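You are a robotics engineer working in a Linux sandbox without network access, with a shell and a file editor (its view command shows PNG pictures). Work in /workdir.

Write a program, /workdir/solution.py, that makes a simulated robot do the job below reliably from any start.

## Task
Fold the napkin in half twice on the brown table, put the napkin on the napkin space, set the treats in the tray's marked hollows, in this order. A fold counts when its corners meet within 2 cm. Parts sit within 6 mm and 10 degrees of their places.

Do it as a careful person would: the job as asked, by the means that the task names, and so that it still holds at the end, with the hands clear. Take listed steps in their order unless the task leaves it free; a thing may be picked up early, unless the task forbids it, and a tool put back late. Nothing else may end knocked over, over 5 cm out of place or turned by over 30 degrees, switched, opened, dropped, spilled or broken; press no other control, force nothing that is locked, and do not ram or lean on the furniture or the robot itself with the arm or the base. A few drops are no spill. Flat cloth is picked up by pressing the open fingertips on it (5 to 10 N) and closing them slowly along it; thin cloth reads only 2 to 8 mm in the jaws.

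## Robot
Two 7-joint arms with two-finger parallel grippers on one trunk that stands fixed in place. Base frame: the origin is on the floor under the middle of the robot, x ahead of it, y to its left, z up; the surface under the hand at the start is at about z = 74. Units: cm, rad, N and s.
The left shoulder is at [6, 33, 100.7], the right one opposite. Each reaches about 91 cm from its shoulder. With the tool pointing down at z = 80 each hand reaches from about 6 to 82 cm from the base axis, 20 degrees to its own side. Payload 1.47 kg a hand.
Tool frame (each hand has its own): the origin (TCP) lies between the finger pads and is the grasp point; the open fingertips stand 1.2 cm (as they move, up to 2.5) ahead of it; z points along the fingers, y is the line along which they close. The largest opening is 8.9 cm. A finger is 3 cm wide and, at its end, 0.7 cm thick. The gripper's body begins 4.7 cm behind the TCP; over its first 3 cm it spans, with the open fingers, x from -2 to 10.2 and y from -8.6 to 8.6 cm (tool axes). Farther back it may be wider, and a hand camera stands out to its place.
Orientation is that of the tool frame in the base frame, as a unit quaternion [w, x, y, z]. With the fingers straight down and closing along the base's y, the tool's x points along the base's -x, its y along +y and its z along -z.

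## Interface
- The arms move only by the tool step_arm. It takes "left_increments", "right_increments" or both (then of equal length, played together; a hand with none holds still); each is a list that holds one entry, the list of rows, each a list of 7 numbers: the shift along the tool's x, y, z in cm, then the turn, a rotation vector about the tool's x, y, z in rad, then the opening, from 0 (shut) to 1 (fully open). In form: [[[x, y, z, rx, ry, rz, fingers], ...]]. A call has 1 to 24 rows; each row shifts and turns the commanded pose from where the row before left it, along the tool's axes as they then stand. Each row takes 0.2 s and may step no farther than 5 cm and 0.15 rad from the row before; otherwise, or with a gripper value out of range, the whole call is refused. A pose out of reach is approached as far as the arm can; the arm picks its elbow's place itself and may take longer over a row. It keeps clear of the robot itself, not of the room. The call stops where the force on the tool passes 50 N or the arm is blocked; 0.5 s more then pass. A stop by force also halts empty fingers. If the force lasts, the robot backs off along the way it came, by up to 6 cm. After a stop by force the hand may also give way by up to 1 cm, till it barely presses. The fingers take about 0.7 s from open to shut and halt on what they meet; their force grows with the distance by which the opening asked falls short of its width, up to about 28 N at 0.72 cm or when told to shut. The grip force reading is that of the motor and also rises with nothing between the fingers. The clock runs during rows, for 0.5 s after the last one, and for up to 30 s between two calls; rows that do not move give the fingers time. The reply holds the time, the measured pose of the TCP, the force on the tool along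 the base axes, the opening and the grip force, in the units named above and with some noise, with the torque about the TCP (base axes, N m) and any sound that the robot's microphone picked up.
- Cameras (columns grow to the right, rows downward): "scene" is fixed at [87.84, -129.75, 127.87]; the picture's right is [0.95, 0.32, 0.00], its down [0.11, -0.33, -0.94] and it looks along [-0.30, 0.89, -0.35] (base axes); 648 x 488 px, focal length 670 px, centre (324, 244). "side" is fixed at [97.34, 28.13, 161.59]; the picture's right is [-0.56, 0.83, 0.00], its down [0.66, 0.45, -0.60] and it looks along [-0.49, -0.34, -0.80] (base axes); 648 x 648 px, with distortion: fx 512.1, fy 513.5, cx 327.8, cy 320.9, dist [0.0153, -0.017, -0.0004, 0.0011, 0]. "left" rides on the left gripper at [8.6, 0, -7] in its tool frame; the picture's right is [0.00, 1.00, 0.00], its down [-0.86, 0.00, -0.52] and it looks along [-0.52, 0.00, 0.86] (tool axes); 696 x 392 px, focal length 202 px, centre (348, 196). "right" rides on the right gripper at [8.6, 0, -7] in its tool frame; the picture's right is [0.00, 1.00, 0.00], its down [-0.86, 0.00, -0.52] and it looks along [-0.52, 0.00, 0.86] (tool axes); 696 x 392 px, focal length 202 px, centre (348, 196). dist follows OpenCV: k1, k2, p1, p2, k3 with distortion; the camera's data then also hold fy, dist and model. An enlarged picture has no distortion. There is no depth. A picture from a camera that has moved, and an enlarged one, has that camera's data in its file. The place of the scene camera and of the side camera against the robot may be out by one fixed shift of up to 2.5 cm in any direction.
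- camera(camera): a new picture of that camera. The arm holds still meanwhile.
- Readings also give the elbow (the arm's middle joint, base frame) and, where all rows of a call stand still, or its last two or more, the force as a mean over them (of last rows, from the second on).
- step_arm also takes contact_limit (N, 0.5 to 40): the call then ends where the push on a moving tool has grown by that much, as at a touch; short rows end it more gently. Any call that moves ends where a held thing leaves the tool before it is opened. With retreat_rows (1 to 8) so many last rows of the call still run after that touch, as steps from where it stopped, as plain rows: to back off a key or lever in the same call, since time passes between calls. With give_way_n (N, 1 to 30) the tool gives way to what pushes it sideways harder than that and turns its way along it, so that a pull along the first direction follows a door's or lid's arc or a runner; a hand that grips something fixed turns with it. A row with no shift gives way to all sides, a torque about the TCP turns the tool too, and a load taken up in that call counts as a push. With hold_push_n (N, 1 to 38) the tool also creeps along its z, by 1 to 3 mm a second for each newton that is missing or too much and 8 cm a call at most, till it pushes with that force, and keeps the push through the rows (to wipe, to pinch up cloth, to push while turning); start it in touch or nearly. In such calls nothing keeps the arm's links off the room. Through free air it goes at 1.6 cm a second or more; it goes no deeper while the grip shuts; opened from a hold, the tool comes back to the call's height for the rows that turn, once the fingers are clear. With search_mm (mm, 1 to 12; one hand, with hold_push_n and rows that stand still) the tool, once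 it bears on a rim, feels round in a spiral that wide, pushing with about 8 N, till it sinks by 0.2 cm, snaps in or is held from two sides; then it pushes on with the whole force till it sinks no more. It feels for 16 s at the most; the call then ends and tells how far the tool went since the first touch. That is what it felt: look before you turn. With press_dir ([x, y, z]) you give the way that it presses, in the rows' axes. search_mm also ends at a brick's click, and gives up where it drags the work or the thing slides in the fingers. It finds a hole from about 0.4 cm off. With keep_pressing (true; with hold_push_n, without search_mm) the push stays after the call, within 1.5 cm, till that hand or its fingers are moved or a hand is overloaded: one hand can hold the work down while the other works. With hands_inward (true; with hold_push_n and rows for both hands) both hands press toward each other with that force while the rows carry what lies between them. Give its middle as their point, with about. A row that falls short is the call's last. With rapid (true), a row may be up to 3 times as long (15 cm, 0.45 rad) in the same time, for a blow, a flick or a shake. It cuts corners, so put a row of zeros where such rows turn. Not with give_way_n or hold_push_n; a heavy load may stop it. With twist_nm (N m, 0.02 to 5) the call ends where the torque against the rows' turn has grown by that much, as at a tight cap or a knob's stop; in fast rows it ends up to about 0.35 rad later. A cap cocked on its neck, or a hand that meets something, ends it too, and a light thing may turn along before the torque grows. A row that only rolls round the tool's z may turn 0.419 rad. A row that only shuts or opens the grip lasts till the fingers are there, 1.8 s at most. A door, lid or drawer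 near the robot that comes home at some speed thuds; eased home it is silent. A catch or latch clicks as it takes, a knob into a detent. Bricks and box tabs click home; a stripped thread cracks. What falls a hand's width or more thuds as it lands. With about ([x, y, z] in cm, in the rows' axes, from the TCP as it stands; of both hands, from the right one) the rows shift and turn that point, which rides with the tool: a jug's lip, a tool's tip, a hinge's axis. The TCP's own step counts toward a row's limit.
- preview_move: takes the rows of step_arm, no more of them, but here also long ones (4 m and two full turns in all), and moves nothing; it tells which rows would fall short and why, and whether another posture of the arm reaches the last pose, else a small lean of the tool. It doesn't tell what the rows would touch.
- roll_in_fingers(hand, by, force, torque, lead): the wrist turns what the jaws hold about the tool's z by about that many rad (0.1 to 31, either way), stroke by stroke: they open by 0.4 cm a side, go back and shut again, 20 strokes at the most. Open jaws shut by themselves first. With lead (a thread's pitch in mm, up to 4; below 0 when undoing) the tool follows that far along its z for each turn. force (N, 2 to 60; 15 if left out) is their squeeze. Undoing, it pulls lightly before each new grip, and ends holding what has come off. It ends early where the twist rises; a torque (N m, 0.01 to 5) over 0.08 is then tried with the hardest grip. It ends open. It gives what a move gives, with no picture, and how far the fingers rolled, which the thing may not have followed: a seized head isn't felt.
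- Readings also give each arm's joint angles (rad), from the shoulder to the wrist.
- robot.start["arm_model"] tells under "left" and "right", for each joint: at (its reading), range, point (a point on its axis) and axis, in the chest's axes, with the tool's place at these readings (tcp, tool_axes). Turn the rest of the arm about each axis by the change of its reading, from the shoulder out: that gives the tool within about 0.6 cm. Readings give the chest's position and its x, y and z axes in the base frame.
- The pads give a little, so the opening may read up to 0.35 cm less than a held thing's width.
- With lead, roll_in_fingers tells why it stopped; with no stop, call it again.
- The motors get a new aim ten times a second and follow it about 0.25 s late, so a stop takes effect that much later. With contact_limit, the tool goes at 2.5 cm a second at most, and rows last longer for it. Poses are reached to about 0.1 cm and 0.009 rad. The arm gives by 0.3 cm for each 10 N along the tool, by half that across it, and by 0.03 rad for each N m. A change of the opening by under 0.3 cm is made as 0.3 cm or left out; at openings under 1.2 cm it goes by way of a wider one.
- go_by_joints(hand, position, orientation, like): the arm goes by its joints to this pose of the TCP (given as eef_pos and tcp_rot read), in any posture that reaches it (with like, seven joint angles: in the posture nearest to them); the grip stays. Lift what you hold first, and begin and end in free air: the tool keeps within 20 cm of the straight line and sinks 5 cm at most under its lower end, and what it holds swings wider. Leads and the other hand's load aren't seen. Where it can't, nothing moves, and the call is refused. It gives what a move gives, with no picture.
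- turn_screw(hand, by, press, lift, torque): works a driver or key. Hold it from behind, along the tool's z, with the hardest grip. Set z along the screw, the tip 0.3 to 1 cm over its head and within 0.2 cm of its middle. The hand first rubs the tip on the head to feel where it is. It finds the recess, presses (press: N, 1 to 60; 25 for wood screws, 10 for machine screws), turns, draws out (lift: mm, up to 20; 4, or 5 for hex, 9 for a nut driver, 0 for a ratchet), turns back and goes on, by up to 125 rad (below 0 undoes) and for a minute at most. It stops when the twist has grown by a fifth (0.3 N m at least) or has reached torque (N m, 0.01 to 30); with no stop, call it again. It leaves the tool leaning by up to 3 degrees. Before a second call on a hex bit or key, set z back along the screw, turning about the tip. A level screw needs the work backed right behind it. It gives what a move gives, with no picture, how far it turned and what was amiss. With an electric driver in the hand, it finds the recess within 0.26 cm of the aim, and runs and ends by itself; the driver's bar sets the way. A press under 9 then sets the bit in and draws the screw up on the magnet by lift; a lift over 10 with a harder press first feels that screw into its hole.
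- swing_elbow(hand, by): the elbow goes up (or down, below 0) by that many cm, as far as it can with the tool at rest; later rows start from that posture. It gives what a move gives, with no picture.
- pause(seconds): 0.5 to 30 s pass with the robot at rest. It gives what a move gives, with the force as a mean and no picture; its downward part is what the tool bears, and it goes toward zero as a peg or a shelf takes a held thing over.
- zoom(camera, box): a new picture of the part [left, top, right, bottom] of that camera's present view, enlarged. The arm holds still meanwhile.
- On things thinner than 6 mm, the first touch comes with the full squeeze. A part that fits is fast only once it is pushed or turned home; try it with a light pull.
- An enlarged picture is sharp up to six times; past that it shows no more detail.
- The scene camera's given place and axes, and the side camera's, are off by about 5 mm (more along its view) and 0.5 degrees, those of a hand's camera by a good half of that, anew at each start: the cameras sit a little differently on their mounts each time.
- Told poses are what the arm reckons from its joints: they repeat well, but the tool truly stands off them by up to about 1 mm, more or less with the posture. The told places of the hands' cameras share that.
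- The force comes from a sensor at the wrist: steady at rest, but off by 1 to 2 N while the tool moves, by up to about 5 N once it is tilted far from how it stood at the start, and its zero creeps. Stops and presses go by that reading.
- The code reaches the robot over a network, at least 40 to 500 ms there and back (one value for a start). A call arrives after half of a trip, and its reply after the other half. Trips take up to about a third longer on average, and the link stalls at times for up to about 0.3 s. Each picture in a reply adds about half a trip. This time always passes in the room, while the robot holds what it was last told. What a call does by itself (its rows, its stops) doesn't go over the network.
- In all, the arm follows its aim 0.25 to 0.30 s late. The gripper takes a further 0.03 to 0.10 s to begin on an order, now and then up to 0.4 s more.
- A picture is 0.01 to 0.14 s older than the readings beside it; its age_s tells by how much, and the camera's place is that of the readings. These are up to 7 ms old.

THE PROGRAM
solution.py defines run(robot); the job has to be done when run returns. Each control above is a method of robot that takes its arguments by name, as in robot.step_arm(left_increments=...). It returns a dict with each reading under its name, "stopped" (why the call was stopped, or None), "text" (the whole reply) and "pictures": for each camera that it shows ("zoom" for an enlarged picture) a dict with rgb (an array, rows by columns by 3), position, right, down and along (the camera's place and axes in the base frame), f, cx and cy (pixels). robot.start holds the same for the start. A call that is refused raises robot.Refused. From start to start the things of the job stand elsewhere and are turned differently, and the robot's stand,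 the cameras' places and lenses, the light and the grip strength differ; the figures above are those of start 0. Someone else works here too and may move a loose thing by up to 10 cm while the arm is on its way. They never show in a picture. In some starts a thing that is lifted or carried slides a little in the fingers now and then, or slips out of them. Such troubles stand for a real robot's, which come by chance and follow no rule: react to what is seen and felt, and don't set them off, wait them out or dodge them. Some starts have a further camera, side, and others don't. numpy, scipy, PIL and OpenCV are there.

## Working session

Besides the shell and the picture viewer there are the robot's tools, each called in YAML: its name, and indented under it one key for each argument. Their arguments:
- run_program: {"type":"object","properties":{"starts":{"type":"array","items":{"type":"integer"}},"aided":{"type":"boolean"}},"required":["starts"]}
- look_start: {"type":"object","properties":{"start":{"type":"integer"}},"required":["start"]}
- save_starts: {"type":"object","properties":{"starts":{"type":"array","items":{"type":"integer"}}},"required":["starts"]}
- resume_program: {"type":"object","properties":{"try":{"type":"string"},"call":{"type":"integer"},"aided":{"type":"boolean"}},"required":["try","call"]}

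Start 0 reads:
time_s: 0.0
left_eef_pos: [38.72, 5.76, 106.33]
left_tcp_rot: [0.0, 0.0, 1.0, -0.001]
left_ft_force: [0.0, 0.0, 0.0]
left_torque: [0.0, 0.0, 0.0]
left_grip_width: 8.89
left_finger_force: 0.1
left_joint angles: [0.637, -0.183, 0.051, 1.96, 0.01, 1.363, -2.456]
left_elbow: [5.7, 32.91, 130.49]
right_eef_pos: [44.48, -34.42, 105.03]
right_tcp_rot: [0.0, -0.001, 1.0, 0.0]
right_ft_force: [0.0, 0.0, 0.0]
right_torque: [0.0, 0.0, 0.0]
right_grip_width: 8.89
right_finger_force: 0.0
right_joint angles: [-1.237, -0.62, 0.913, 2.1, 0.48, 1.466, 2.66]
right_elbow: [5.2, -17.99, 126.41]
chest position: [-0.01, 0.01, 100.71]
chest axes: [[1.0, 0.0, 0.0], [0.0, 1.0, 0.0], [0.0, 0.0, 1.0]]
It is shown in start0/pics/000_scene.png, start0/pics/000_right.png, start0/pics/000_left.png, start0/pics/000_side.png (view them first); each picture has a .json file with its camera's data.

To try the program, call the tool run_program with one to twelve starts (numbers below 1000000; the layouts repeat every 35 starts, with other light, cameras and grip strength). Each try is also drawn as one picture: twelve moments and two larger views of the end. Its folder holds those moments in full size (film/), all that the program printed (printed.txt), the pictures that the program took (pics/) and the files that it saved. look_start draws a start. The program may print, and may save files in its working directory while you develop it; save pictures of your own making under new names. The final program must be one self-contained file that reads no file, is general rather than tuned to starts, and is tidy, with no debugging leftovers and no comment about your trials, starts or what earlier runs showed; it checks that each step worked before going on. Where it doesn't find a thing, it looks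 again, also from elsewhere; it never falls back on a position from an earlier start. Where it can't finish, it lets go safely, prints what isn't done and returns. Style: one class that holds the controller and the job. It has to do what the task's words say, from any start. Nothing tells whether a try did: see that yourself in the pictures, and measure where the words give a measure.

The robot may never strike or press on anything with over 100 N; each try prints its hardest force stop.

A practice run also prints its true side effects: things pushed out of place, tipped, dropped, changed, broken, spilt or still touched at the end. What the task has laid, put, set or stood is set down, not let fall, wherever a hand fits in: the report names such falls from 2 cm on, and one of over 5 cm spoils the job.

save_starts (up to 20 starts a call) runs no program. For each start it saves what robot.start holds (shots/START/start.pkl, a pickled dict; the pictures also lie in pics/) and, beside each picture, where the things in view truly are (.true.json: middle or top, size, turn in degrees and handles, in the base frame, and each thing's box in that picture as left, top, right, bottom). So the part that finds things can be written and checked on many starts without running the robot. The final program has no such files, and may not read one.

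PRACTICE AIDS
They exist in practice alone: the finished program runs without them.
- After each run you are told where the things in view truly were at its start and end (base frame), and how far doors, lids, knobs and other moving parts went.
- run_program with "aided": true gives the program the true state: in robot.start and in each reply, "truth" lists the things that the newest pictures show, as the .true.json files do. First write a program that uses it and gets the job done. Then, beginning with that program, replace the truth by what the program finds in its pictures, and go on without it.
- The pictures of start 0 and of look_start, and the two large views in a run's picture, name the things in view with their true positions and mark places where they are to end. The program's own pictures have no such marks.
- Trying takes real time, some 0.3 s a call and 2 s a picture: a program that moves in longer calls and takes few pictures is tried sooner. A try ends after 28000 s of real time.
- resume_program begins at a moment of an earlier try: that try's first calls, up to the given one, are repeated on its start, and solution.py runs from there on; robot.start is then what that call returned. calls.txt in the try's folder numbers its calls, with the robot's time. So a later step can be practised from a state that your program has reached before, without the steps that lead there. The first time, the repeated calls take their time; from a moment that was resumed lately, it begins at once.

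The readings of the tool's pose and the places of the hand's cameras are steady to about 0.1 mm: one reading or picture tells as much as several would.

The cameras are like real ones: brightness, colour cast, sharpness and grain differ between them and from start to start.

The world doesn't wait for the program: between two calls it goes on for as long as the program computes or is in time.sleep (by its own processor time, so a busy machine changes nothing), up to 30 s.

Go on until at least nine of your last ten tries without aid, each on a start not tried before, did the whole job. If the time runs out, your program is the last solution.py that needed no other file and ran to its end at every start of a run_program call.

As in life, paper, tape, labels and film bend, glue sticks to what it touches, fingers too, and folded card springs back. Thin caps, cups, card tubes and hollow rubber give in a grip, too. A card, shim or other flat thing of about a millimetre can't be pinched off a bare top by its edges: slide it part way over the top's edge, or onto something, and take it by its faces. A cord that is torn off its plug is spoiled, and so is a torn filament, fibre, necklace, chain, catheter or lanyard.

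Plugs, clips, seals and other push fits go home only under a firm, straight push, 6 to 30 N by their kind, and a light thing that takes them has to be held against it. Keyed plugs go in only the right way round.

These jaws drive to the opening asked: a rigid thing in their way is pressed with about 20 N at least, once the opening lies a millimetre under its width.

```bash
cd /workdir; ls -laR . | head -50; cat start0/pics/*.json; nproc; free -g; python3 -c "import numpy, scipy, cv2, PIL; print(numpy.__version__, scipy.__version__, cv2.__version__, PIL.__version__)"; python3 --version
```

```text
.:
total 16
drwxr-xr-x  4 agent agent 4096 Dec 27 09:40 .
drwxr-xr-x 22 root  root  4096 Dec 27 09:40 ..
drwxr-xr-x  2 agent agent 4096 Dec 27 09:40 pics
drwxr-xr-x  3 agent agent 4096 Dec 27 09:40 start0

./pics:
total 8
drwxr-xr-x 2 agent agent 4096 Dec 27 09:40 .
drwxr-xr-x 4 agent agent 4096 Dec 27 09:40 ..

./start0:
total 12
drwxr-xr-x 3 agent agent 4096 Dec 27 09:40 .
drwxr-xr-x 4 agent agent 4096 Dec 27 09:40 ..
drwxr-xr-x 2 agent agent 4096 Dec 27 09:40 pics

./start0/pics:
total 1772
drwxr-xr-x 2 agent agent   4096 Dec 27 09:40 .
drwxr-xr-x 3 agent agent   4096 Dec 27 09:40 ..
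-rw-r--r-- 1 agent agent    193 Jan  1  1970 000_left.json
-rw-r--r-- 1 agent agent 313119 Jan  1  1970 000_left.png
-rw-r--r-- 1 agent agent    195 Jan  1  1970 000_right.json
-rw-r--r-- 1 agent agent 401413 Jan  1  1970 000_right.png
-rw-r--r-- 1 agent agent    195 Jan  1  1970 000_scene.json
-rw-r--r-- 1 agent agent 493354 Jan  1  1970 000_scene.png
-rw-r--r-- 1 agent agent    273 Jan  1  1970 000_side.json
-rw-r--r-- 1 agent agent 571822 Jan  1  1970 000_side.png
{"position": [30.09, 5.67, 113.27], "right": [0.0022, 1.0, -0.0016], "down": [0.8559, -0.001, 0.5172], "along": [0.5172, -0.0025, -0.8559], "f": 201.7, "cx": 348.0, "cy": 196.0, "age_s": 0.056}{"position": [35.79, -34.31, 111.94], "right": [0.0008, 1.0, -0.001], "down": [0.8555, -0.0002, 0.5178], "along": [0.5178, -0.0012, -0.8555], "f": 201.7, "cx": 348.0, "cy": 196.0, "age_s": 0.042}{"position": [87.84, -129.75, 127.87], "right": [0.9464, 0.323, 0.0], "down": [0.1119, -0.3278, -0.9381], "along": [-0.303, 0.8878, -0.3464], "f": 670.4, "cx": 324.0, "cy": 244.0, "age_s": 0.034}{"position": [97.34, 28.13, 161.59], "right": [-0.5607, 0.828, 0.0], "down": [0.6639, 0.4496, -0.5976], "along": [-0.4948, -0.3351, -0.8018], "f": 512.1, "cx": 327.8, "cy": 320.9, "fy": 513.5, "dist": [0.0153, -0.017, -0.0004, 0.0011, 0], "model": "radial", "age_s": 0.055}2
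               total        used        free      shared  buff/cache   available
Mem:               3           0           3           0           0           3
Swap:              0           0           0
2.3.5 1.16.1 4.12.0 12.3.0
Python 3.13.15
```

View /workdir/start0/pics/000_scene.png

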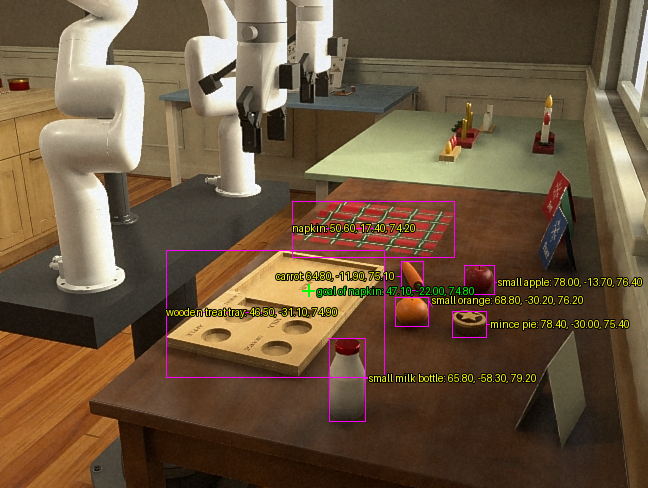

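View /workdir/start0/pics/000_side.png

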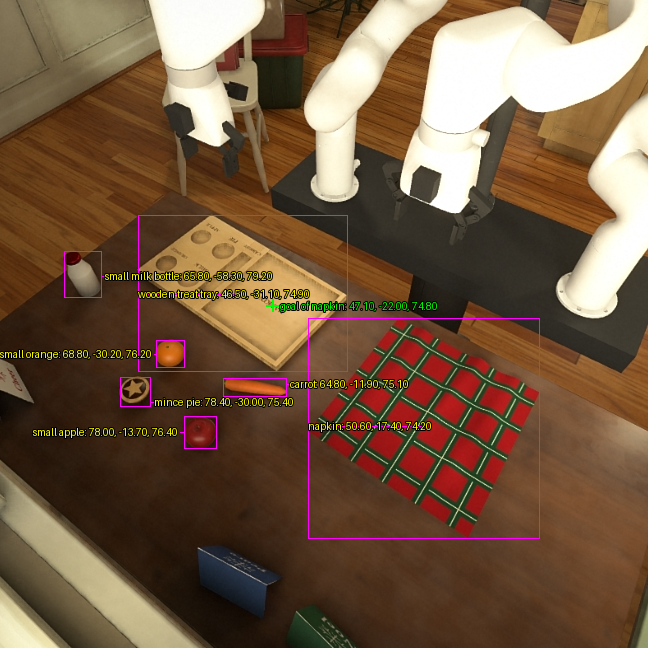

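View /workdir/start0/pics/000_left.png

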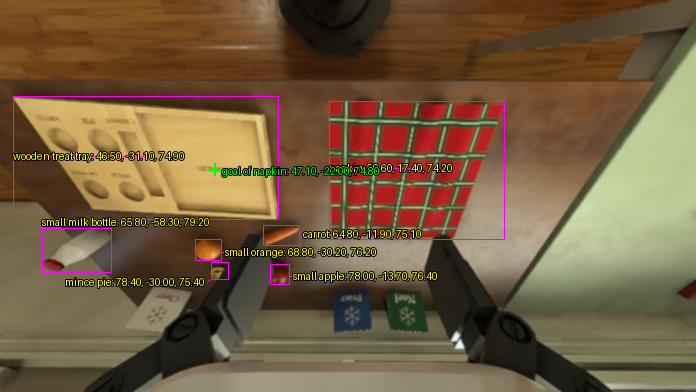

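View /workdir/start0/pics/000_right.png

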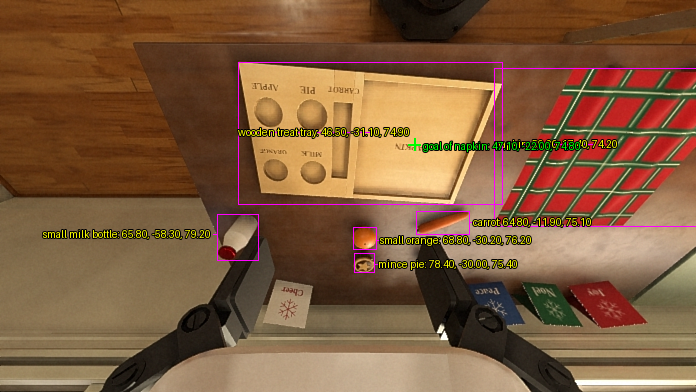

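save_starts:
  starts: [0,1,2,3,4,5,6,7,8,9,10,11,12,13,14,15,16,17,18,19]

```text
shots/0: start.pkl, pics/000_scene.true.json, pics/000_right.true.json, pics/000_left.true.json, pics/000_side.true.json
shots/1: start.pkl, pics/000_scene.true.json, pics/000_right.true.json, pics/000_left.true.json, pics/000_side.true.json
shots/2: start.pkl, pics/000_scene.true.json, pics/000_right.true.json, pics/000_left.true.json, pics/000_side.true.json
shots/3: start.pkl, pics/000_scene.true.json, pics/000_right.true.json, pics/000_left.true.json, pics/000_side.true.json
shots/4: start.pkl, pics/000_scene.true.json, pics/000_right.true.json, pics/000_left.true.json, pics/000_side.true.json
shots/5: start.pkl, pics/000_scene.true.json, pics/000_right.true.json, pics/000_left.true.json, pics/000_side.true.json
shots/6: start.pkl, pics/000_scene.true.json, pics/000_right.true.json, pics/000_left.true.json, pics/000_side.true.json
shots/7: start.pkl, pics/000_scene.true.json, pics/000_right.true.json, pics/000_left.true.json, pics/000_side.true.json
shots/8: start.pkl, pics/000_scene.true.json, pics/000_right.true.json, pics/000_left.true.json, pics/000_side.true.json
shots/9: start.pkl, pics/000_scene.true.json, pics/000_right.true.json, pics/000_left.true.json, pics/000_side.true.json
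shots/10: start.pkl, pics/000_scene.true.json, pics/000_right.true.json, pics/000_left.true.json, pics/000_side.true.json
shots/11: start.pkl, pics/000_scene.true.json, pics/000_right.true.json, pics/000_left.true.json, pics/000_side.true.json
shots/12: start.pkl, pics/000_scene.true.json, pics/000_right.true.json, pics/000_left.true.json, pics/000_side.true.json
shots/13: start.pkl, pics/000_scene.true.json, pics/000_right.true.json, pics/000_left.true.json, pics/000_side.true.json
shots/14: start.pkl, pics/000_scene.true.json, pics/000_right.true.json, pics/000_left.true.json, pics/000_side.true.json
shots/15: start.pkl, pics/000_scene.true.json, pics/000_right.true.json, pics/000_left.true.json, pics/000_side.true.json
shots/16: start.pkl, pics/000_scene.true.json, pics/000_right.true.json, pics/000_left.true.json, pics/000_side.true.json
shots/17: start.pkl, pics/000_scene.true.json, pics/000_right.true.json, pics/000_left.true.json, pics/000_side.true.json
shots/18: start.pkl, pics/000_scene.true.json, pics/000_right.true.json, pics/000_left.true.json, pics/000_side.true.json
shots/19: start.pkl, pics/000_scene.true.json, pics/000_right.true.json, pics/000_left.true.json, pics/000_side.true.json
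```

```bash
cd /workdir; ls shots/0 shots/0/pics; cat shots/0/pics/000_right.true.json; echo; python3 -c "
import pickle
d=pickle.load(open('shots/0/start.pkl','rb'))
for k,v in d.items():
    if k=='pictures':
        for c,p in v.items(): print(c,{a:(b.shape if a=='rgb' else b) for a,b in p.items()})
    else: print(k,':',v)
"
```

```text
shots/0:
pics
start.pkl

shots/0/pics:
000_left.json
000_left.png
000_left.true.json
000_right.json
000_right.png
000_right.true.json
000_scene.json
000_scene.png
000_scene.true.json
000_side.json
000_side.png
000_side.true.json
{"time_s": 0.0, "things": [{"name": "napkin", "centre": [50.6, 17.4, 74.2], "corners": [[34.2, 2.1, 74.0], [66.2, 1.2, 74.1], [66.8, 33.1, 74.0], [34.8, 33.3, 74.0]], "top_z": 75.2, "own_corners": [[34.8, 33.3, 74.0], [34.2, 2.1, 74.0], [66.2, 1.2, 74.1], [66.8, 33.1, 74.0]], "lies_open": 1.0, "box": [494, 68, 696, 226]}, {"name": "brown table", "top": [66.0, -5.0, 74.0], "size": [123.0, 68.0], "yaw": -90.0}, {"name": "napkin space", "top": [47.1, -22.0, 74.8], "size": [20.8, 20.8], "yaw": -94.0}, {"name": "wooden treat tray", "centre": [46.5, -31.1, 74.9], "size": [41.3, 23.0, 1.8], "yaw": -94.0, "tilt": 0, "foot_top_z": [74.0, 75.8], "box": [238, 62, 502, 204]}, {"name": "small milk bottle", "centre": [65.8, -58.3, 79.2], "size": [4.8, 4.8, 10.4], "yaw": 145.0, "tilt": 0, "foot_top_z": [74.0, 84.4], "box": [217, 214, 258, 260]}, {"name": "mince pie", "centre": [78.4, -30.0, 75.4], "size": [5.5, 5.5, 2.9], "yaw": -69.0, "tilt": 0, "foot_top_z": [74.0, 76.9], "box": [354, 253, 374, 272]}, {"name": "small orange", "centre": [68.8, -30.2, 76.2], "size": [5.6, 5.6, 4.4], "yaw": 134.0, "tilt": 0, "foot_top_z": [74.0, 78.4], "box": [353, 227, 376, 249]}, {"name": "small apple", "centre": [78.0, -13.7, 76.4], "size":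 [5.5, 5.5, 4.8], "yaw": -91.0, "tilt": 0, "foot_top_z": [74.0, 78.8]}, {"name": "carrot", "centre": [64.8, -11.9, 75.1], "size": [2.5, 2.5, 11.6], "yaw": 25.0, "tilt": 89, "foot_top_z": [73.6, 76.7], "box": [416, 211, 469, 234]}]}
stopped : None
text : time_s: 0.0
left_eef_pos: [38.72, 5.76, 106.33]
left_tcp_rot: [0.0, 0.0, 1.0, -0.001]
left_ft_force: [0.0, 0.0, 0.0]
left_torque: [0.0, 0.0, 0.0]
left_grip_width: 8.89
left_finger_force: 0.1
left_joint angles: [0.637, -0.183, 0.051, 1.96, 0.01, 1.363, -2.456]
left_elbow: [5.7, 32.91, 130.49]
right_eef_pos: [44.48, -34.42, 105.03]
right_tcp_rot: [0.0, -0.001, 1.0, 0.0]
right_ft_force: [0.0, 0.0, 0.0]
right_torque: [0.0, 0.0, 0.0]
right_grip_width: 8.89
right_finger_force: 0.0
right_joint angles: [-1.237, -0.62, 0.913, 2.1, 0.48, 1.466, 2.66]
right_elbow: [5.2, -17.99, 126.41]
chest position: [-0.01, 0.01, 100.71]
chest axes: [[1.0, 0.0, 0.0], [0.0, 1.0, 0.0], [0.0, 0.0, 1.0]]
time_s : 0.0
left_eef_pos : [38.72, 5.76, 106.33]
left_tcp_rot : [0.0, 0.0, 1.0, -0.001]
left_ft_force : [0.0, 0.0, 0.0]
left_torque : [0.0, 0.0, 0.0]
left_grip_width : 8.89
left_finger_force : 0.1
left_joint angles : [0.637, -0.183, 0.051, 1.96, 0.01, 1.363, -2.456]
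left_elbow : [5.7, 32.91, 130.49]
right_eef_pos : [44.48, -34.42, 105.03]
right_tcp_rot : [0.0, -0.001, 1.0, 0.0]
right_ft_force : [0.0, 0.0, 0.0]
right_torque : [0.0, 0.0, 0.0]
right_grip_width : 8.89
right_finger_force : 0.0
right_joint angles : [-1.237, -0.62, 0.913, 2.1, 0.48, 1.466, 2.66]
right_elbow : [5.2, -17.99, 126.41]
chest position : [-0.01, 0.01, 100.71]
chest axes : [[1.0, 0.0, 0.0], [0.0, 1.0, 0.0], [0.0, 0.0, 1.0]]
scene {'position': array([  87.84, -129.75,  127.87]), 'right': array([0.9464, 0.323 , 0.    ]), 'down': array([ 0.1119, -0.3278, -0.9381]), 'along': array([-0.303 ,  0.8878, -0.3464]), 'f': 670.4, 'cx': 324.0, 'cy': 244.0, 'age_s': 0.034, 'rgb': (488, 648, 3)}
right {'position': array([ 35.79, -34.31, 111.94]), 'right': array([ 8.e-04,  1.e+00, -1.e-03]), 'down': array([ 8.555e-01, -2.000e-04,  5.178e-01]), 'along': array([ 0.5178, -0.0012, -0.8555]), 'f': 201.7, 'cx': 348.0, 'cy': 196.0, 'age_s': 0.042, 'rgb': (392, 696, 3)}
left {'position': array([ 30.09,   5.67, 113.27]), 'right': array([ 0.0022,  1.    , -0.0016]), 'down': array([ 0.8559, -0.001 ,  0.5172]), 'along': array([ 0.5172, -0.0025, -0.8559]), 'f': 201.7, 'cx': 348.0, 'cy': 196.0, 'age_s': 0.056, 'rgb': (392, 696, 3)}
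side {'position': array([ 97.34,  28.13, 161.59]), 'right': array([-0.5607,  0.828 ,  0.    ]), 'down': array([ 0.6639,  0.4496, -0.5976]), 'along': array([-0.4948, -0.3351, -0.8018]), 'f': 512.1, 'cx': 327.8, 'cy': 320.9, 'fy': 513.5, 'dist': array([ 0.0153, -0.017 , -0.0004,  0.0011,  0.    ]), 'model': 'radial', 'age_s': 0.055, 'rgb': (648, 648, 3)}
arm_model : {'left': {'at': [0.63774, -0.18256, 0.05044, 1.96018, 0.00995, 1.36328, -2.45655], 'range': [[-3.05433, 3.05433], [-2.02458, 2.05949], [-3.05433, 3.05433], [-0.05236, 3.15905], [-3.05433, 3.05433], [-1.65806, 3.10669], [-3.05433, 3.05433]], 'point': [[6.0, 33.0, 0.0], [6.0, 33.0, 0.0], [1.72, 36.17, 28.81], [5.71, 32.89, 29.76], [32.85, 10.61, 30.31], [32.85, 10.61, 30.31], [38.73, 5.79, 20.62]], 'axis': [[0.0, 0.0, -1.0], [0.5954, 0.8034, 0.0], [0.1459, -0.1081, -0.9834], [0.6344, 0.7729, 0.0091], [-0.7577, 0.6195, 0.2054], [0.6328, 0.7743, -0.0007], [-0.0001, 0.0009, 1.0]], 'slides': [False, False, False, False, False, False, False], 'tcp': [38.73, 5.77, 5.64], 'tool_axes': [[-1.0, 0.0002, -0.0001], [0.0002, 1.0, -0.0009], [0.0001, -0.0009, -1.0]]}, 'right': {'at': [-1.23744, -0.62029, 0.91281, 2.09963, 0.48049, 1.46643, 2.66023], 'range': [[-3.05433, 3.05433], [-2.02458, 2.05949], [-3.05433, 3.05433], [-0.05236, 3.15905], [-3.05433, 3.05433], [-1.65806, 3.10669], [-3.05433, 3.05433]], 'point': [[6.0, -33.0, 0.0], [6.0, -33.0, 0.0], [0.43, -16.91, 23.84], [5.21, -18.02, 25.71], [37.71, -30.91, 28.99], [37.71, -30.91, 28.99], [44.45, -34.43, 19.29]], 'axis': [[0.0, 0.0, 1.0], [0.9449, 0.3272, 0.0], [-0.1902, 0.5492, 0.8137], [0.3672, 0.8085, -0.4599], [0.882, -0.4596, -0.1037], [0.4621, 0.8868, -0.0002], [0.0004, -0.0004, -1.0]], 'slides': [False, False, False, False, False, False, False], 'tcp': [44.46, -34.43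, 4.32], 'tool_axes': [[-1.0, -0.001, -0.0004], [-0.001, 1.0, -0.0004], [0.0004, -0.0004, -1.0]]}}
```

```bash
cd /workdir; cat > tools_truth.py <<'E'
import json,glob,pickle,sys
def truth(s):
    out={}
    for f in sorted(glob.glob(f'shots/{s}/pics/*.true.json')):
        for t in json.load(open(f))['things']:
            out.setdefault(t['name'],t)
    return out
if __name__=='__main__':
  for s in map(int,sys.argv[1:]):
    d=pickle.load(open(f'shots/{s}/start.pkl','rb'))
    print('==',s,list(d['pictures']),d['left_eef_pos'],d['right_eef_pos'],d['chest position'], d['left_tcp_rot'], d['right_tcp_rot'])
    for n,t in truth(s).items():
        print('  ',n,{k:v for k,v in t.items() if k not in('name','box','own_corners')})
E
python3 tools_truth.py 1 2 3 4 5 6 7 8 9
```

```text
== 1 ['scene', 'right', 'left', 'side'] [38.25, 8.55, 105.9] [47.8, -32.7, 105.09] [-0.0, -0.0, 100.71] [0.0, 0.0, 1.0, 0.0] [0.0, 0.0, 1.0, 0.0]
   napkin {'centre': [60.2, 21.5, 74.2], 'corners': [[44.1, 6.0, 74.0], [76.0, 5.5, 74.1], [76.1, 37.5, 74.0], [44.1, 37.1, 74.0]], 'top_z': 75.2, 'lies_open': 1.0}
   brown table {'top': [66.0, 0.0, 74.0], 'size': [123.0, 68.0], 'yaw': -90.0}
   napkin space {'top': [48.7, -19.2, 74.8], 'size': [20.8, 20.8], 'yaw': -96.0}
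   wooden treat tray {'centre': [47.8, -28.3, 74.9], 'size': [41.3, 23.0, 1.8], 'yaw': -96.0, 'tilt': 0, 'foot_top_z': [74.0, 75.8]}
   small milk bottle {'centre': [67.2, -15.9, 79.2], 'size': [4.8, 4.8, 10.4], 'yaw': 75.0, 'tilt': 0, 'foot_top_z': [74.0, 84.4]}
   mince pie {'centre': [55.4, 0.3, 75.4], 'size': [5.5, 5.5, 2.9], 'yaw': 78.0, 'tilt': 0, 'foot_top_z': [74.0, 76.9]}
   small orange {'centre': [66.8, -49.7, 76.2], 'size': [5.6, 5.6, 4.4], 'yaw': 23.0, 'tilt': 0, 'foot_top_z': [74.0, 78.4]}
   small apple {'centre': [85.3, -27.4, 76.4], 'size': [5.5, 5.5, 4.8], 'yaw': -6.0, 'tilt': 0, 'foot_top_z': [74.0, 78.8]}
   carrot {'centre': [74.0, -5.0, 75.1], 'size': [2.5, 2.5, 11.6], 'yaw': 7.0, 'tilt': 89, 'foot_top_z': [73.6, 76.7]}
== 2 ['scene', 'right', 'left', 'side'] [36.81, 13.39, 108.44] [42.48, -18.4, 103.69] [-0.02, 0.0, 100.71] [0.0, 0.001, 1.0, 0.0] [0.0, 0.001, 1.0, 0.0]
   napkin {'centre': [47.8, 33.0, 74.2], 'corners': [[60.5, 14.4, 74.1], [66.4, 45.8, 74.0], [34.8, 51.2, 74.0], [29.2, 20.7, 74.0]], 'top_z': 75.2, 'lies_open': 1.0}
   brown table {'top': [61.0, 10.0, 74.0], 'size': [123.0, 68.0], 'yaw': -90.0}
   napkin space {'top': [41.0, -12.1, 74.8], 'size': [20.8, 20.8], 'yaw': -93.0}
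   wooden treat tray {'centre': [40.5, -21.2, 74.9], 'size': [41.3, 23.0, 1.8], 'yaw': -93.0, 'tilt': 0, 'foot_top_z': [74.0, 75.8]}
   small milk bottle {'centre': [46.3, 5.1, 79.2], 'size': [4.8, 4.8, 10.4], 'yaw': 27.0, 'tilt': 0, 'foot_top_z': [74.0, 84.4]}
   mince pie {'centre': [66.3, -12.5, 75.4], 'size': [5.5, 5.5, 2.9], 'yaw': 120.0, 'tilt': 0, 'foot_top_z': [74.0, 76.9]}
   small orange {'centre': [61.5, -43.0, 76.2], 'size': [5.6, 5.6, 4.4], 'yaw': -112.0, 'tilt': 0, 'foot_top_z': [74.0, 78.4]}
   small apple {'centre': [70.4, -28.8, 76.4], 'size': [5.5, 5.5, 4.8], 'yaw': -165.0, 'tilt': 0, 'foot_top_z': [74.0, 78.8]}
   carrot {'centre': [63.4, -1.3, 75.1], 'size': [2.5, 2.5, 11.6], 'yaw': 2.0, 'tilt': 89, 'foot_top_z': [73.6, 76.7]}
== 3 ['scene', 'right', 'left', 'side'] [43.04, 16.98, 101.36] [41.12, -21.34, 105.06] [-0.01, 0.0, 100.72] [0.0, 0.001, 1.0, 0.0] [0.001, 0.001, 1.0, -0.001]
   napkin {'centre': [44.7, 30.1, 74.2], 'corners': [[30.0, 13.2, 74.0], [61.9, 15.6, 74.1], [59.2, 47.4, 74.0], [27.3, 44.2, 74.0]], 'top_z': 75.2, 'lies_open': 1.0}
   brown table {'top': [61.0, 5.0, 74.0], 'size': [123.0, 68.0], 'yaw': -90.0}
   napkin space {'top': [42.1, -15.2, 74.8], 'size': [20.8, 20.8], 'yaw': -92.0}
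   wooden treat tray {'centre': [41.8, -24.3, 74.9], 'size': [41.3, 23.0, 1.8], 'yaw': -92.0, 'tilt': 0, 'foot_top_z': [74.0, 75.8]}
   small milk bottle {'centre': [68.8, -18.4, 79.2], 'size': [4.8, 4.8, 10.4], 'yaw': 52.0, 'tilt': 0, 'foot_top_z': [74.0, 84.4]}
   mince pie {'centre': [59.8, -11.5, 75.4], 'size': [5.5, 5.5, 2.9], 'yaw': -129.0, 'tilt': 0, 'foot_top_z': [74.0, 76.9]}
   small orange {'centre': [69.5, -33.1, 76.2], 'size': [5.6, 5.6, 4.4], 'yaw': 64.0, 'tilt': 0, 'foot_top_z': [74.0, 78.4]}
   small apple {'centre': [73.4, 6.1, 76.4], 'size': [5.5, 5.5, 4.8], 'yaw': -31.0, 'tilt': 0, 'foot_top_z': [74.0, 78.8]}
   carrot {'centre': [64.9, 1.6, 75.1], 'size': [2.5, 2.5, 11.6], 'yaw': 8.0, 'tilt': 89, 'foot_top_z': [73.6, 76.7]}
== 4 ['scene', 'right', 'left', 'side'] [57.79, 3.12, 98.28] [26.73, -67.28, 100.31] [0.0, -0.0, 100.72] [0.0, 0.001, 1.0, 0.0] [0.001, 0.0, 1.0, 0.0]
   napkin {'centre': [47.6, 19.6, 74.2], 'corners': [[57.5, -0.6, 74.1], [67.8, 29.7, 74.0], [37.4, 39.5, 74.0], [27.4, 10.0, 74.0]], 'top_z': 75.2, 'lies_open': 1.0}
   brown table {'top': [61.0, -5.0, 74.0], 'size': [123.0, 68.0], 'yaw': -90.0}
   napkin space {'top': [41.6, -18.1, 74.8], 'size': [20.8, 20.8], 'yaw': -90.0}
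   wooden treat tray {'centre': [41.6, -27.2, 74.9], 'size': [41.3, 23.0, 1.8], 'yaw': -90.0, 'tilt': 0, 'foot_top_z': [74.0, 75.8]}
   small milk bottle {'centre': [67.2, -25.6, 79.2], 'size': [4.8, 4.8, 10.4], 'yaw': 177.0, 'tilt': 0, 'foot_top_z': [74.0, 84.4]}
   mince pie {'centre': [73.5, -44.6, 75.4], 'size': [5.5, 5.5, 2.9], 'yaw': 123.0, 'tilt': 0, 'foot_top_z': [74.0, 76.9]}
   small orange {'centre': [60.3, -48.5, 76.2], 'size': [5.6, 5.6, 4.4], 'yaw': 57.0, 'tilt': 0, 'foot_top_z': [74.0, 78.4]}
   small apple {'centre': [58.7, -37.7, 76.4], 'size': [5.5, 5.5, 4.8], 'yaw': -168.0, 'tilt': 0, 'foot_top_z': [74.0, 78.8]}
   carrot {'centre': [69.2, -11.1, 75.1], 'size': [2.5, 2.5, 11.6], 'yaw': 17.0, 'tilt': 89, 'foot_top_z': [73.6, 76.7]}
   blue greeting card {'centre': [87.0, 7.0, 79.3], 'size': [11.0, 6.4, 10.6], 'yaw': -81.0, 'tilt': 0, 'foot_top_z': [74.0, 84.6]}
   green greeting card {'centre': [87.0, 23.0, 79.3], 'size': [11.0, 6.4, 10.6], 'yaw': -96.0, 'tilt': 0, 'foot_top_z': [74.0, 84.6]}
== 5 ['scene', 'right', 'left', 'side'] [38.31, 8.09, 106.6] [28.54, -66.07, 105.21] [-0.0, -0.0, 100.7] [0.0, 0.001, 1.0, 0.0] [0.001, 0.0, 1.0, 0.0]
   napkin {'centre': [58.3, 21.1, 74.2], 'corners': [[68.8, 1.2, 74.1], [78.2, 31.7, 74.0], [47.5, 40.7, 74.0], [38.4, 11.0, 74.0]], 'top_z': 75.2, 'lies_open': 1.0}
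   brown table {'top': [71.0, -5.0, 74.0], 'size': [123.0, 68.0], 'yaw': -90.0}
   napkin space {'top': [52.2, -12.9, 74.8], 'size': [20.8, 20.8], 'yaw': -90.0}
   wooden treat tray {'centre': [52.3, -22.0, 74.9], 'size': [41.3, 23.0, 1.8], 'yaw': -90.0, 'tilt': 0, 'foot_top_z': [74.0, 75.8]}
   small milk bottle {'centre': [65.3, -48.9, 79.2], 'size': [4.8, 4.8, 10.4], 'yaw': -101.0, 'tilt': 0, 'foot_top_z': [74.0, 84.4]}
   mince pie {'centre': [85.8, -33.3, 75.4], 'size': [5.5, 5.5, 2.9], 'yaw': -131.0, 'tilt': 0, 'foot_top_z': [74.0, 76.9]}
   small orange {'centre': [77.8, -24.0, 76.2], 'size': [5.6, 5.6, 4.4], 'yaw': -39.0, 'tilt': 0, 'foot_top_z': [74.0, 78.4]}
   small apple {'centre': [67.6, -60.7, 76.4], 'size': [5.5, 5.5, 4.8], 'yaw': 44.0, 'tilt': 0, 'foot_top_z': [74.0, 78.8]}
   carrot {'centre': [68.9, -15.4, 75.1], 'size': [2.5, 2.5, 11.6], 'yaw': -10.0, 'tilt': 89, 'foot_top_z': [73.6, 76.7]}
== 6 ['scene', 'right', 'left', 'side'] [42.71, 17.8, 99.93] [41.18, -21.14, 104.64] [0.01, 0.0, 100.7] [0.0, 0.0, 1.0, 0.0] [0.001, 0.001, 1.0, 0.0]
   napkin {'centre': [46.8, 30.6, 74.2], 'corners': [[61.3, 13.3, 74.1], [64.0, 45.1, 74.0], [32.1, 47.5, 74.0], [29.4, 16.5, 74.0]], 'top_z': 75.2, 'lies_open': 1.0}
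   brown table {'top': [61.0, 5.0, 74.0], 'size': [123.0, 68.0], 'yaw': -90.0}
   napkin space {'top': [43.3, -34.4, 74.8], 'size': [20.8, 20.8], 'yaw': 94.0}
   wooden treat tray {'centre': [42.7, -25.3, 74.9], 'size': [41.3, 23.0, 1.8], 'yaw': 94.0, 'tilt': 0, 'foot_top_z': [74.0, 75.8]}
   small milk bottle {'centre': [65.0, -17.1, 79.2], 'size': [4.8, 4.8, 10.4], 'yaw': -48.0, 'tilt': 0, 'foot_top_z': [74.0, 84.4]}
   mince pie {'centre': [49.6, 4.1, 75.4], 'size': [5.5, 5.5, 2.9], 'yaw': 103.0, 'tilt': 0, 'foot_top_z': [74.0, 76.9]}
   small orange {'centre': [67.1, -28.0, 76.2], 'size': [5.6, 5.6, 4.4], 'yaw': 45.0, 'tilt': 0, 'foot_top_z': [74.0, 78.4]}
   small apple {'centre': [72.4, -2.2, 76.4], 'size': [5.5, 5.5, 4.8], 'yaw': 96.0, 'tilt': 0, 'foot_top_z': [74.0, 78.8]}
   carrot {'centre': [65.1, 0.5, 75.1], 'size': [2.5, 2.5, 11.6], 'yaw': -9.0, 'tilt': 89, 'foot_top_z': [73.6, 76.7]}
== 7 ['scene', 'right', 'left', 'side'] [48.89, 7.63, 102.0] [43.51, -24.89, 108.69] [0.0, 0.02, 100.69] [0.0, -0.001, 1.0, 0.001] [-0.001, 0.001, 1.0, 0.0]
   napkin {'centre': [56.4, 20.9, 74.2], 'corners': [[47.0, 0.6, 74.0], [77.0, 11.8, 74.1], [65.4, 41.6, 74.0], [35.8, 29.6, 74.0]], 'top_z': 75.2, 'lies_open': 1.0}
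   brown table {'top': [66.0, -5.0, 74.0], 'size': [123.0, 68.0], 'yaw': -90.0}
   napkin space {'top': [44.4, -21.4, 74.8], 'size': [20.8, 20.8], 'yaw': -87.0}
   wooden treat tray {'centre': [44.8, -30.5, 74.9], 'size': [41.3, 23.0, 1.8], 'yaw': -87.0, 'tilt': 0, 'foot_top_z': [74.0, 75.8]}
   small milk bottle {'centre': [65.6, -55.0, 79.2], 'size': [4.8, 4.8, 10.4], 'yaw': 137.0, 'tilt': 0, 'foot_top_z': [74.0, 84.4]}
   mince pie {'centre': [64.4, -28.0, 75.4], 'size': [5.5, 5.5, 2.9], 'yaw': -146.0, 'tilt': 0, 'foot_top_z': [74.0, 76.9]}
   small orange {'centre': [66.1, -45.3, 76.2], 'size': [5.6, 5.6, 4.4], 'yaw': 88.0, 'tilt': 0, 'foot_top_z': [74.0, 78.4]}
   small apple {'centre': [81.1, -13.1, 76.4], 'size': [5.5, 5.5, 4.8], 'yaw': 45.0, 'tilt': 0, 'foot_top_z': [74.0, 78.8]}
   carrot {'centre': [69.7, -16.3, 75.1], 'size': [2.5, 2.5, 11.6], 'yaw': -17.0, 'tilt': 89, 'foot_top_z': [73.6, 76.7]}
== 8 ['scene', 'right', 'left', 'side'] [41.96, 19.6, 106.82] [37.54, -57.68, 107.65] [0.0, -0.0, 100.7] [0.0, 0.0, 1.0, 0.0] [0.0, 0.0, 1.0, 0.0]
   napkin {'centre': [52.6, 33.0, 74.2], 'corners': [[37.0, 17.0, 74.0], [68.9, 17.5, 74.1], [68.0, 49.4, 74.0], [36.1, 48.1, 74.0]], 'top_z': 75.2, 'lies_open': 1.0}
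   brown table {'top': [61.0, 10.0, 74.0], 'size': [123.0, 68.0], 'yaw': -90.0}
   napkin space {'top': [41.5, -7.9, 74.8], 'size': [20.8, 20.8], 'yaw': -89.0}
   wooden treat tray {'centre': [41.7, -17.0, 74.9], 'size': [41.3, 23.0, 1.8], 'yaw': -89.0, 'tilt': 0, 'foot_top_z': [74.0, 75.8]}
   small milk bottle {'centre': [73.7, -14.9, 79.2], 'size': [4.8, 4.8, 10.4], 'yaw': -47.0, 'tilt': 0, 'foot_top_z': [74.0, 84.4]}
   mince pie {'centre': [62.7, -14.3, 75.4], 'size': [5.5, 5.5, 2.9], 'yaw': -149.0, 'tilt': 0, 'foot_top_z': [74.0, 76.9]}
   small orange {'centre': [74.8, -29.2, 76.2], 'size': [5.6, 5.6, 4.4], 'yaw': 154.0, 'tilt': 0, 'foot_top_z': [74.0, 78.4]}
   small apple {'centre': [75.5, 5.7, 76.4], 'size': [5.5, 5.5, 4.8], 'yaw': 9.0, 'tilt': 0, 'foot_top_z': [74.0, 78.8]}
   carrot {'centre': [65.5, -0.8, 75.1], 'size': [2.5, 2.5, 11.6], 'yaw': 36.0, 'tilt': 89, 'foot_top_z': [73.6, 76.7]}
== 9 ['scene', 'right', 'left', 'side'] [38.94, 3.93, 107.12] [42.21, -32.76, 106.51] [0.01, 0.0, 100.7] [0.0, 0.001, 1.0, 0.0] [-0.001, -0.001, 1.0, -0.002]
   napkin {'centre': [44.9, 19.4, 74.2], 'corners': [[29.0, 3.7, 74.0], [60.9, 3.6, 74.1], [60.6, 35.5, 74.0], [28.7, 34.8, 74.0]], 'top_z': 75.2, 'lies_open': 1.0}
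   brown table {'top': [61.0, -5.0, 74.0], 'size': [123.0, 68.0], 'yaw': -90.0}
   napkin space {'top': [40.6, -24.9, 74.8], 'size': [20.8, 20.8], 'yaw': -90.0}
   wooden treat tray {'centre': [40.6, -34.0, 74.9], 'size': [41.3, 23.0, 1.8], 'yaw': -90.0, 'tilt': 0, 'foot_top_z': [74.0, 75.8]}
   small milk bottle {'centre': [58.3, -16.3, 79.2], 'size': [4.8, 4.8, 10.4], 'yaw': -78.0, 'tilt': 0, 'foot_top_z': [74.0, 84.4]}
   mince pie {'centre': [67.8, -21.0, 75.4], 'size': [5.5, 5.5, 2.9], 'yaw': -178.0, 'tilt': 0, 'foot_top_z': [74.0, 76.9]}
   small orange {'centre': [61.1, -39.9, 76.2], 'size': [5.6, 5.6, 4.4], 'yaw': 114.0, 'tilt': 0, 'foot_top_z': [74.0, 78.4]}
   small apple {'centre': [58.9, -31.1, 76.4], 'size': [5.5, 5.5, 4.8], 'yaw': -89.0, 'tilt': 0, 'foot_top_z': [74.0, 78.8]}
   carrot {'centre': [68.6, -6.7, 75.1], 'size': [2.5, 2.5, 11.6], 'yaw': 22.0, 'tilt': 89, 'foot_top_z': [73.6, 76.7]}
```

```bash
cd /workdir; mkdir -p v; python3 -c "
from PIL import Image
for cam,w,h,n in (('right',696,392,3),('scene',648,488,3)):
  for part in range(2):
    ims=[Image.open(f'shots/{s}/pics/000_{cam}.png') for s in range(part*9+1,part*9+10)]
    M=Image.new('RGB',(w*n,h*3))
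    for i,im in enumerate(ims): M.paste(im,((i%n)*w,(i//n)*h))
    M.save(f'v/m_{cam}{part}.png')
"
```

```text
(no output)
```

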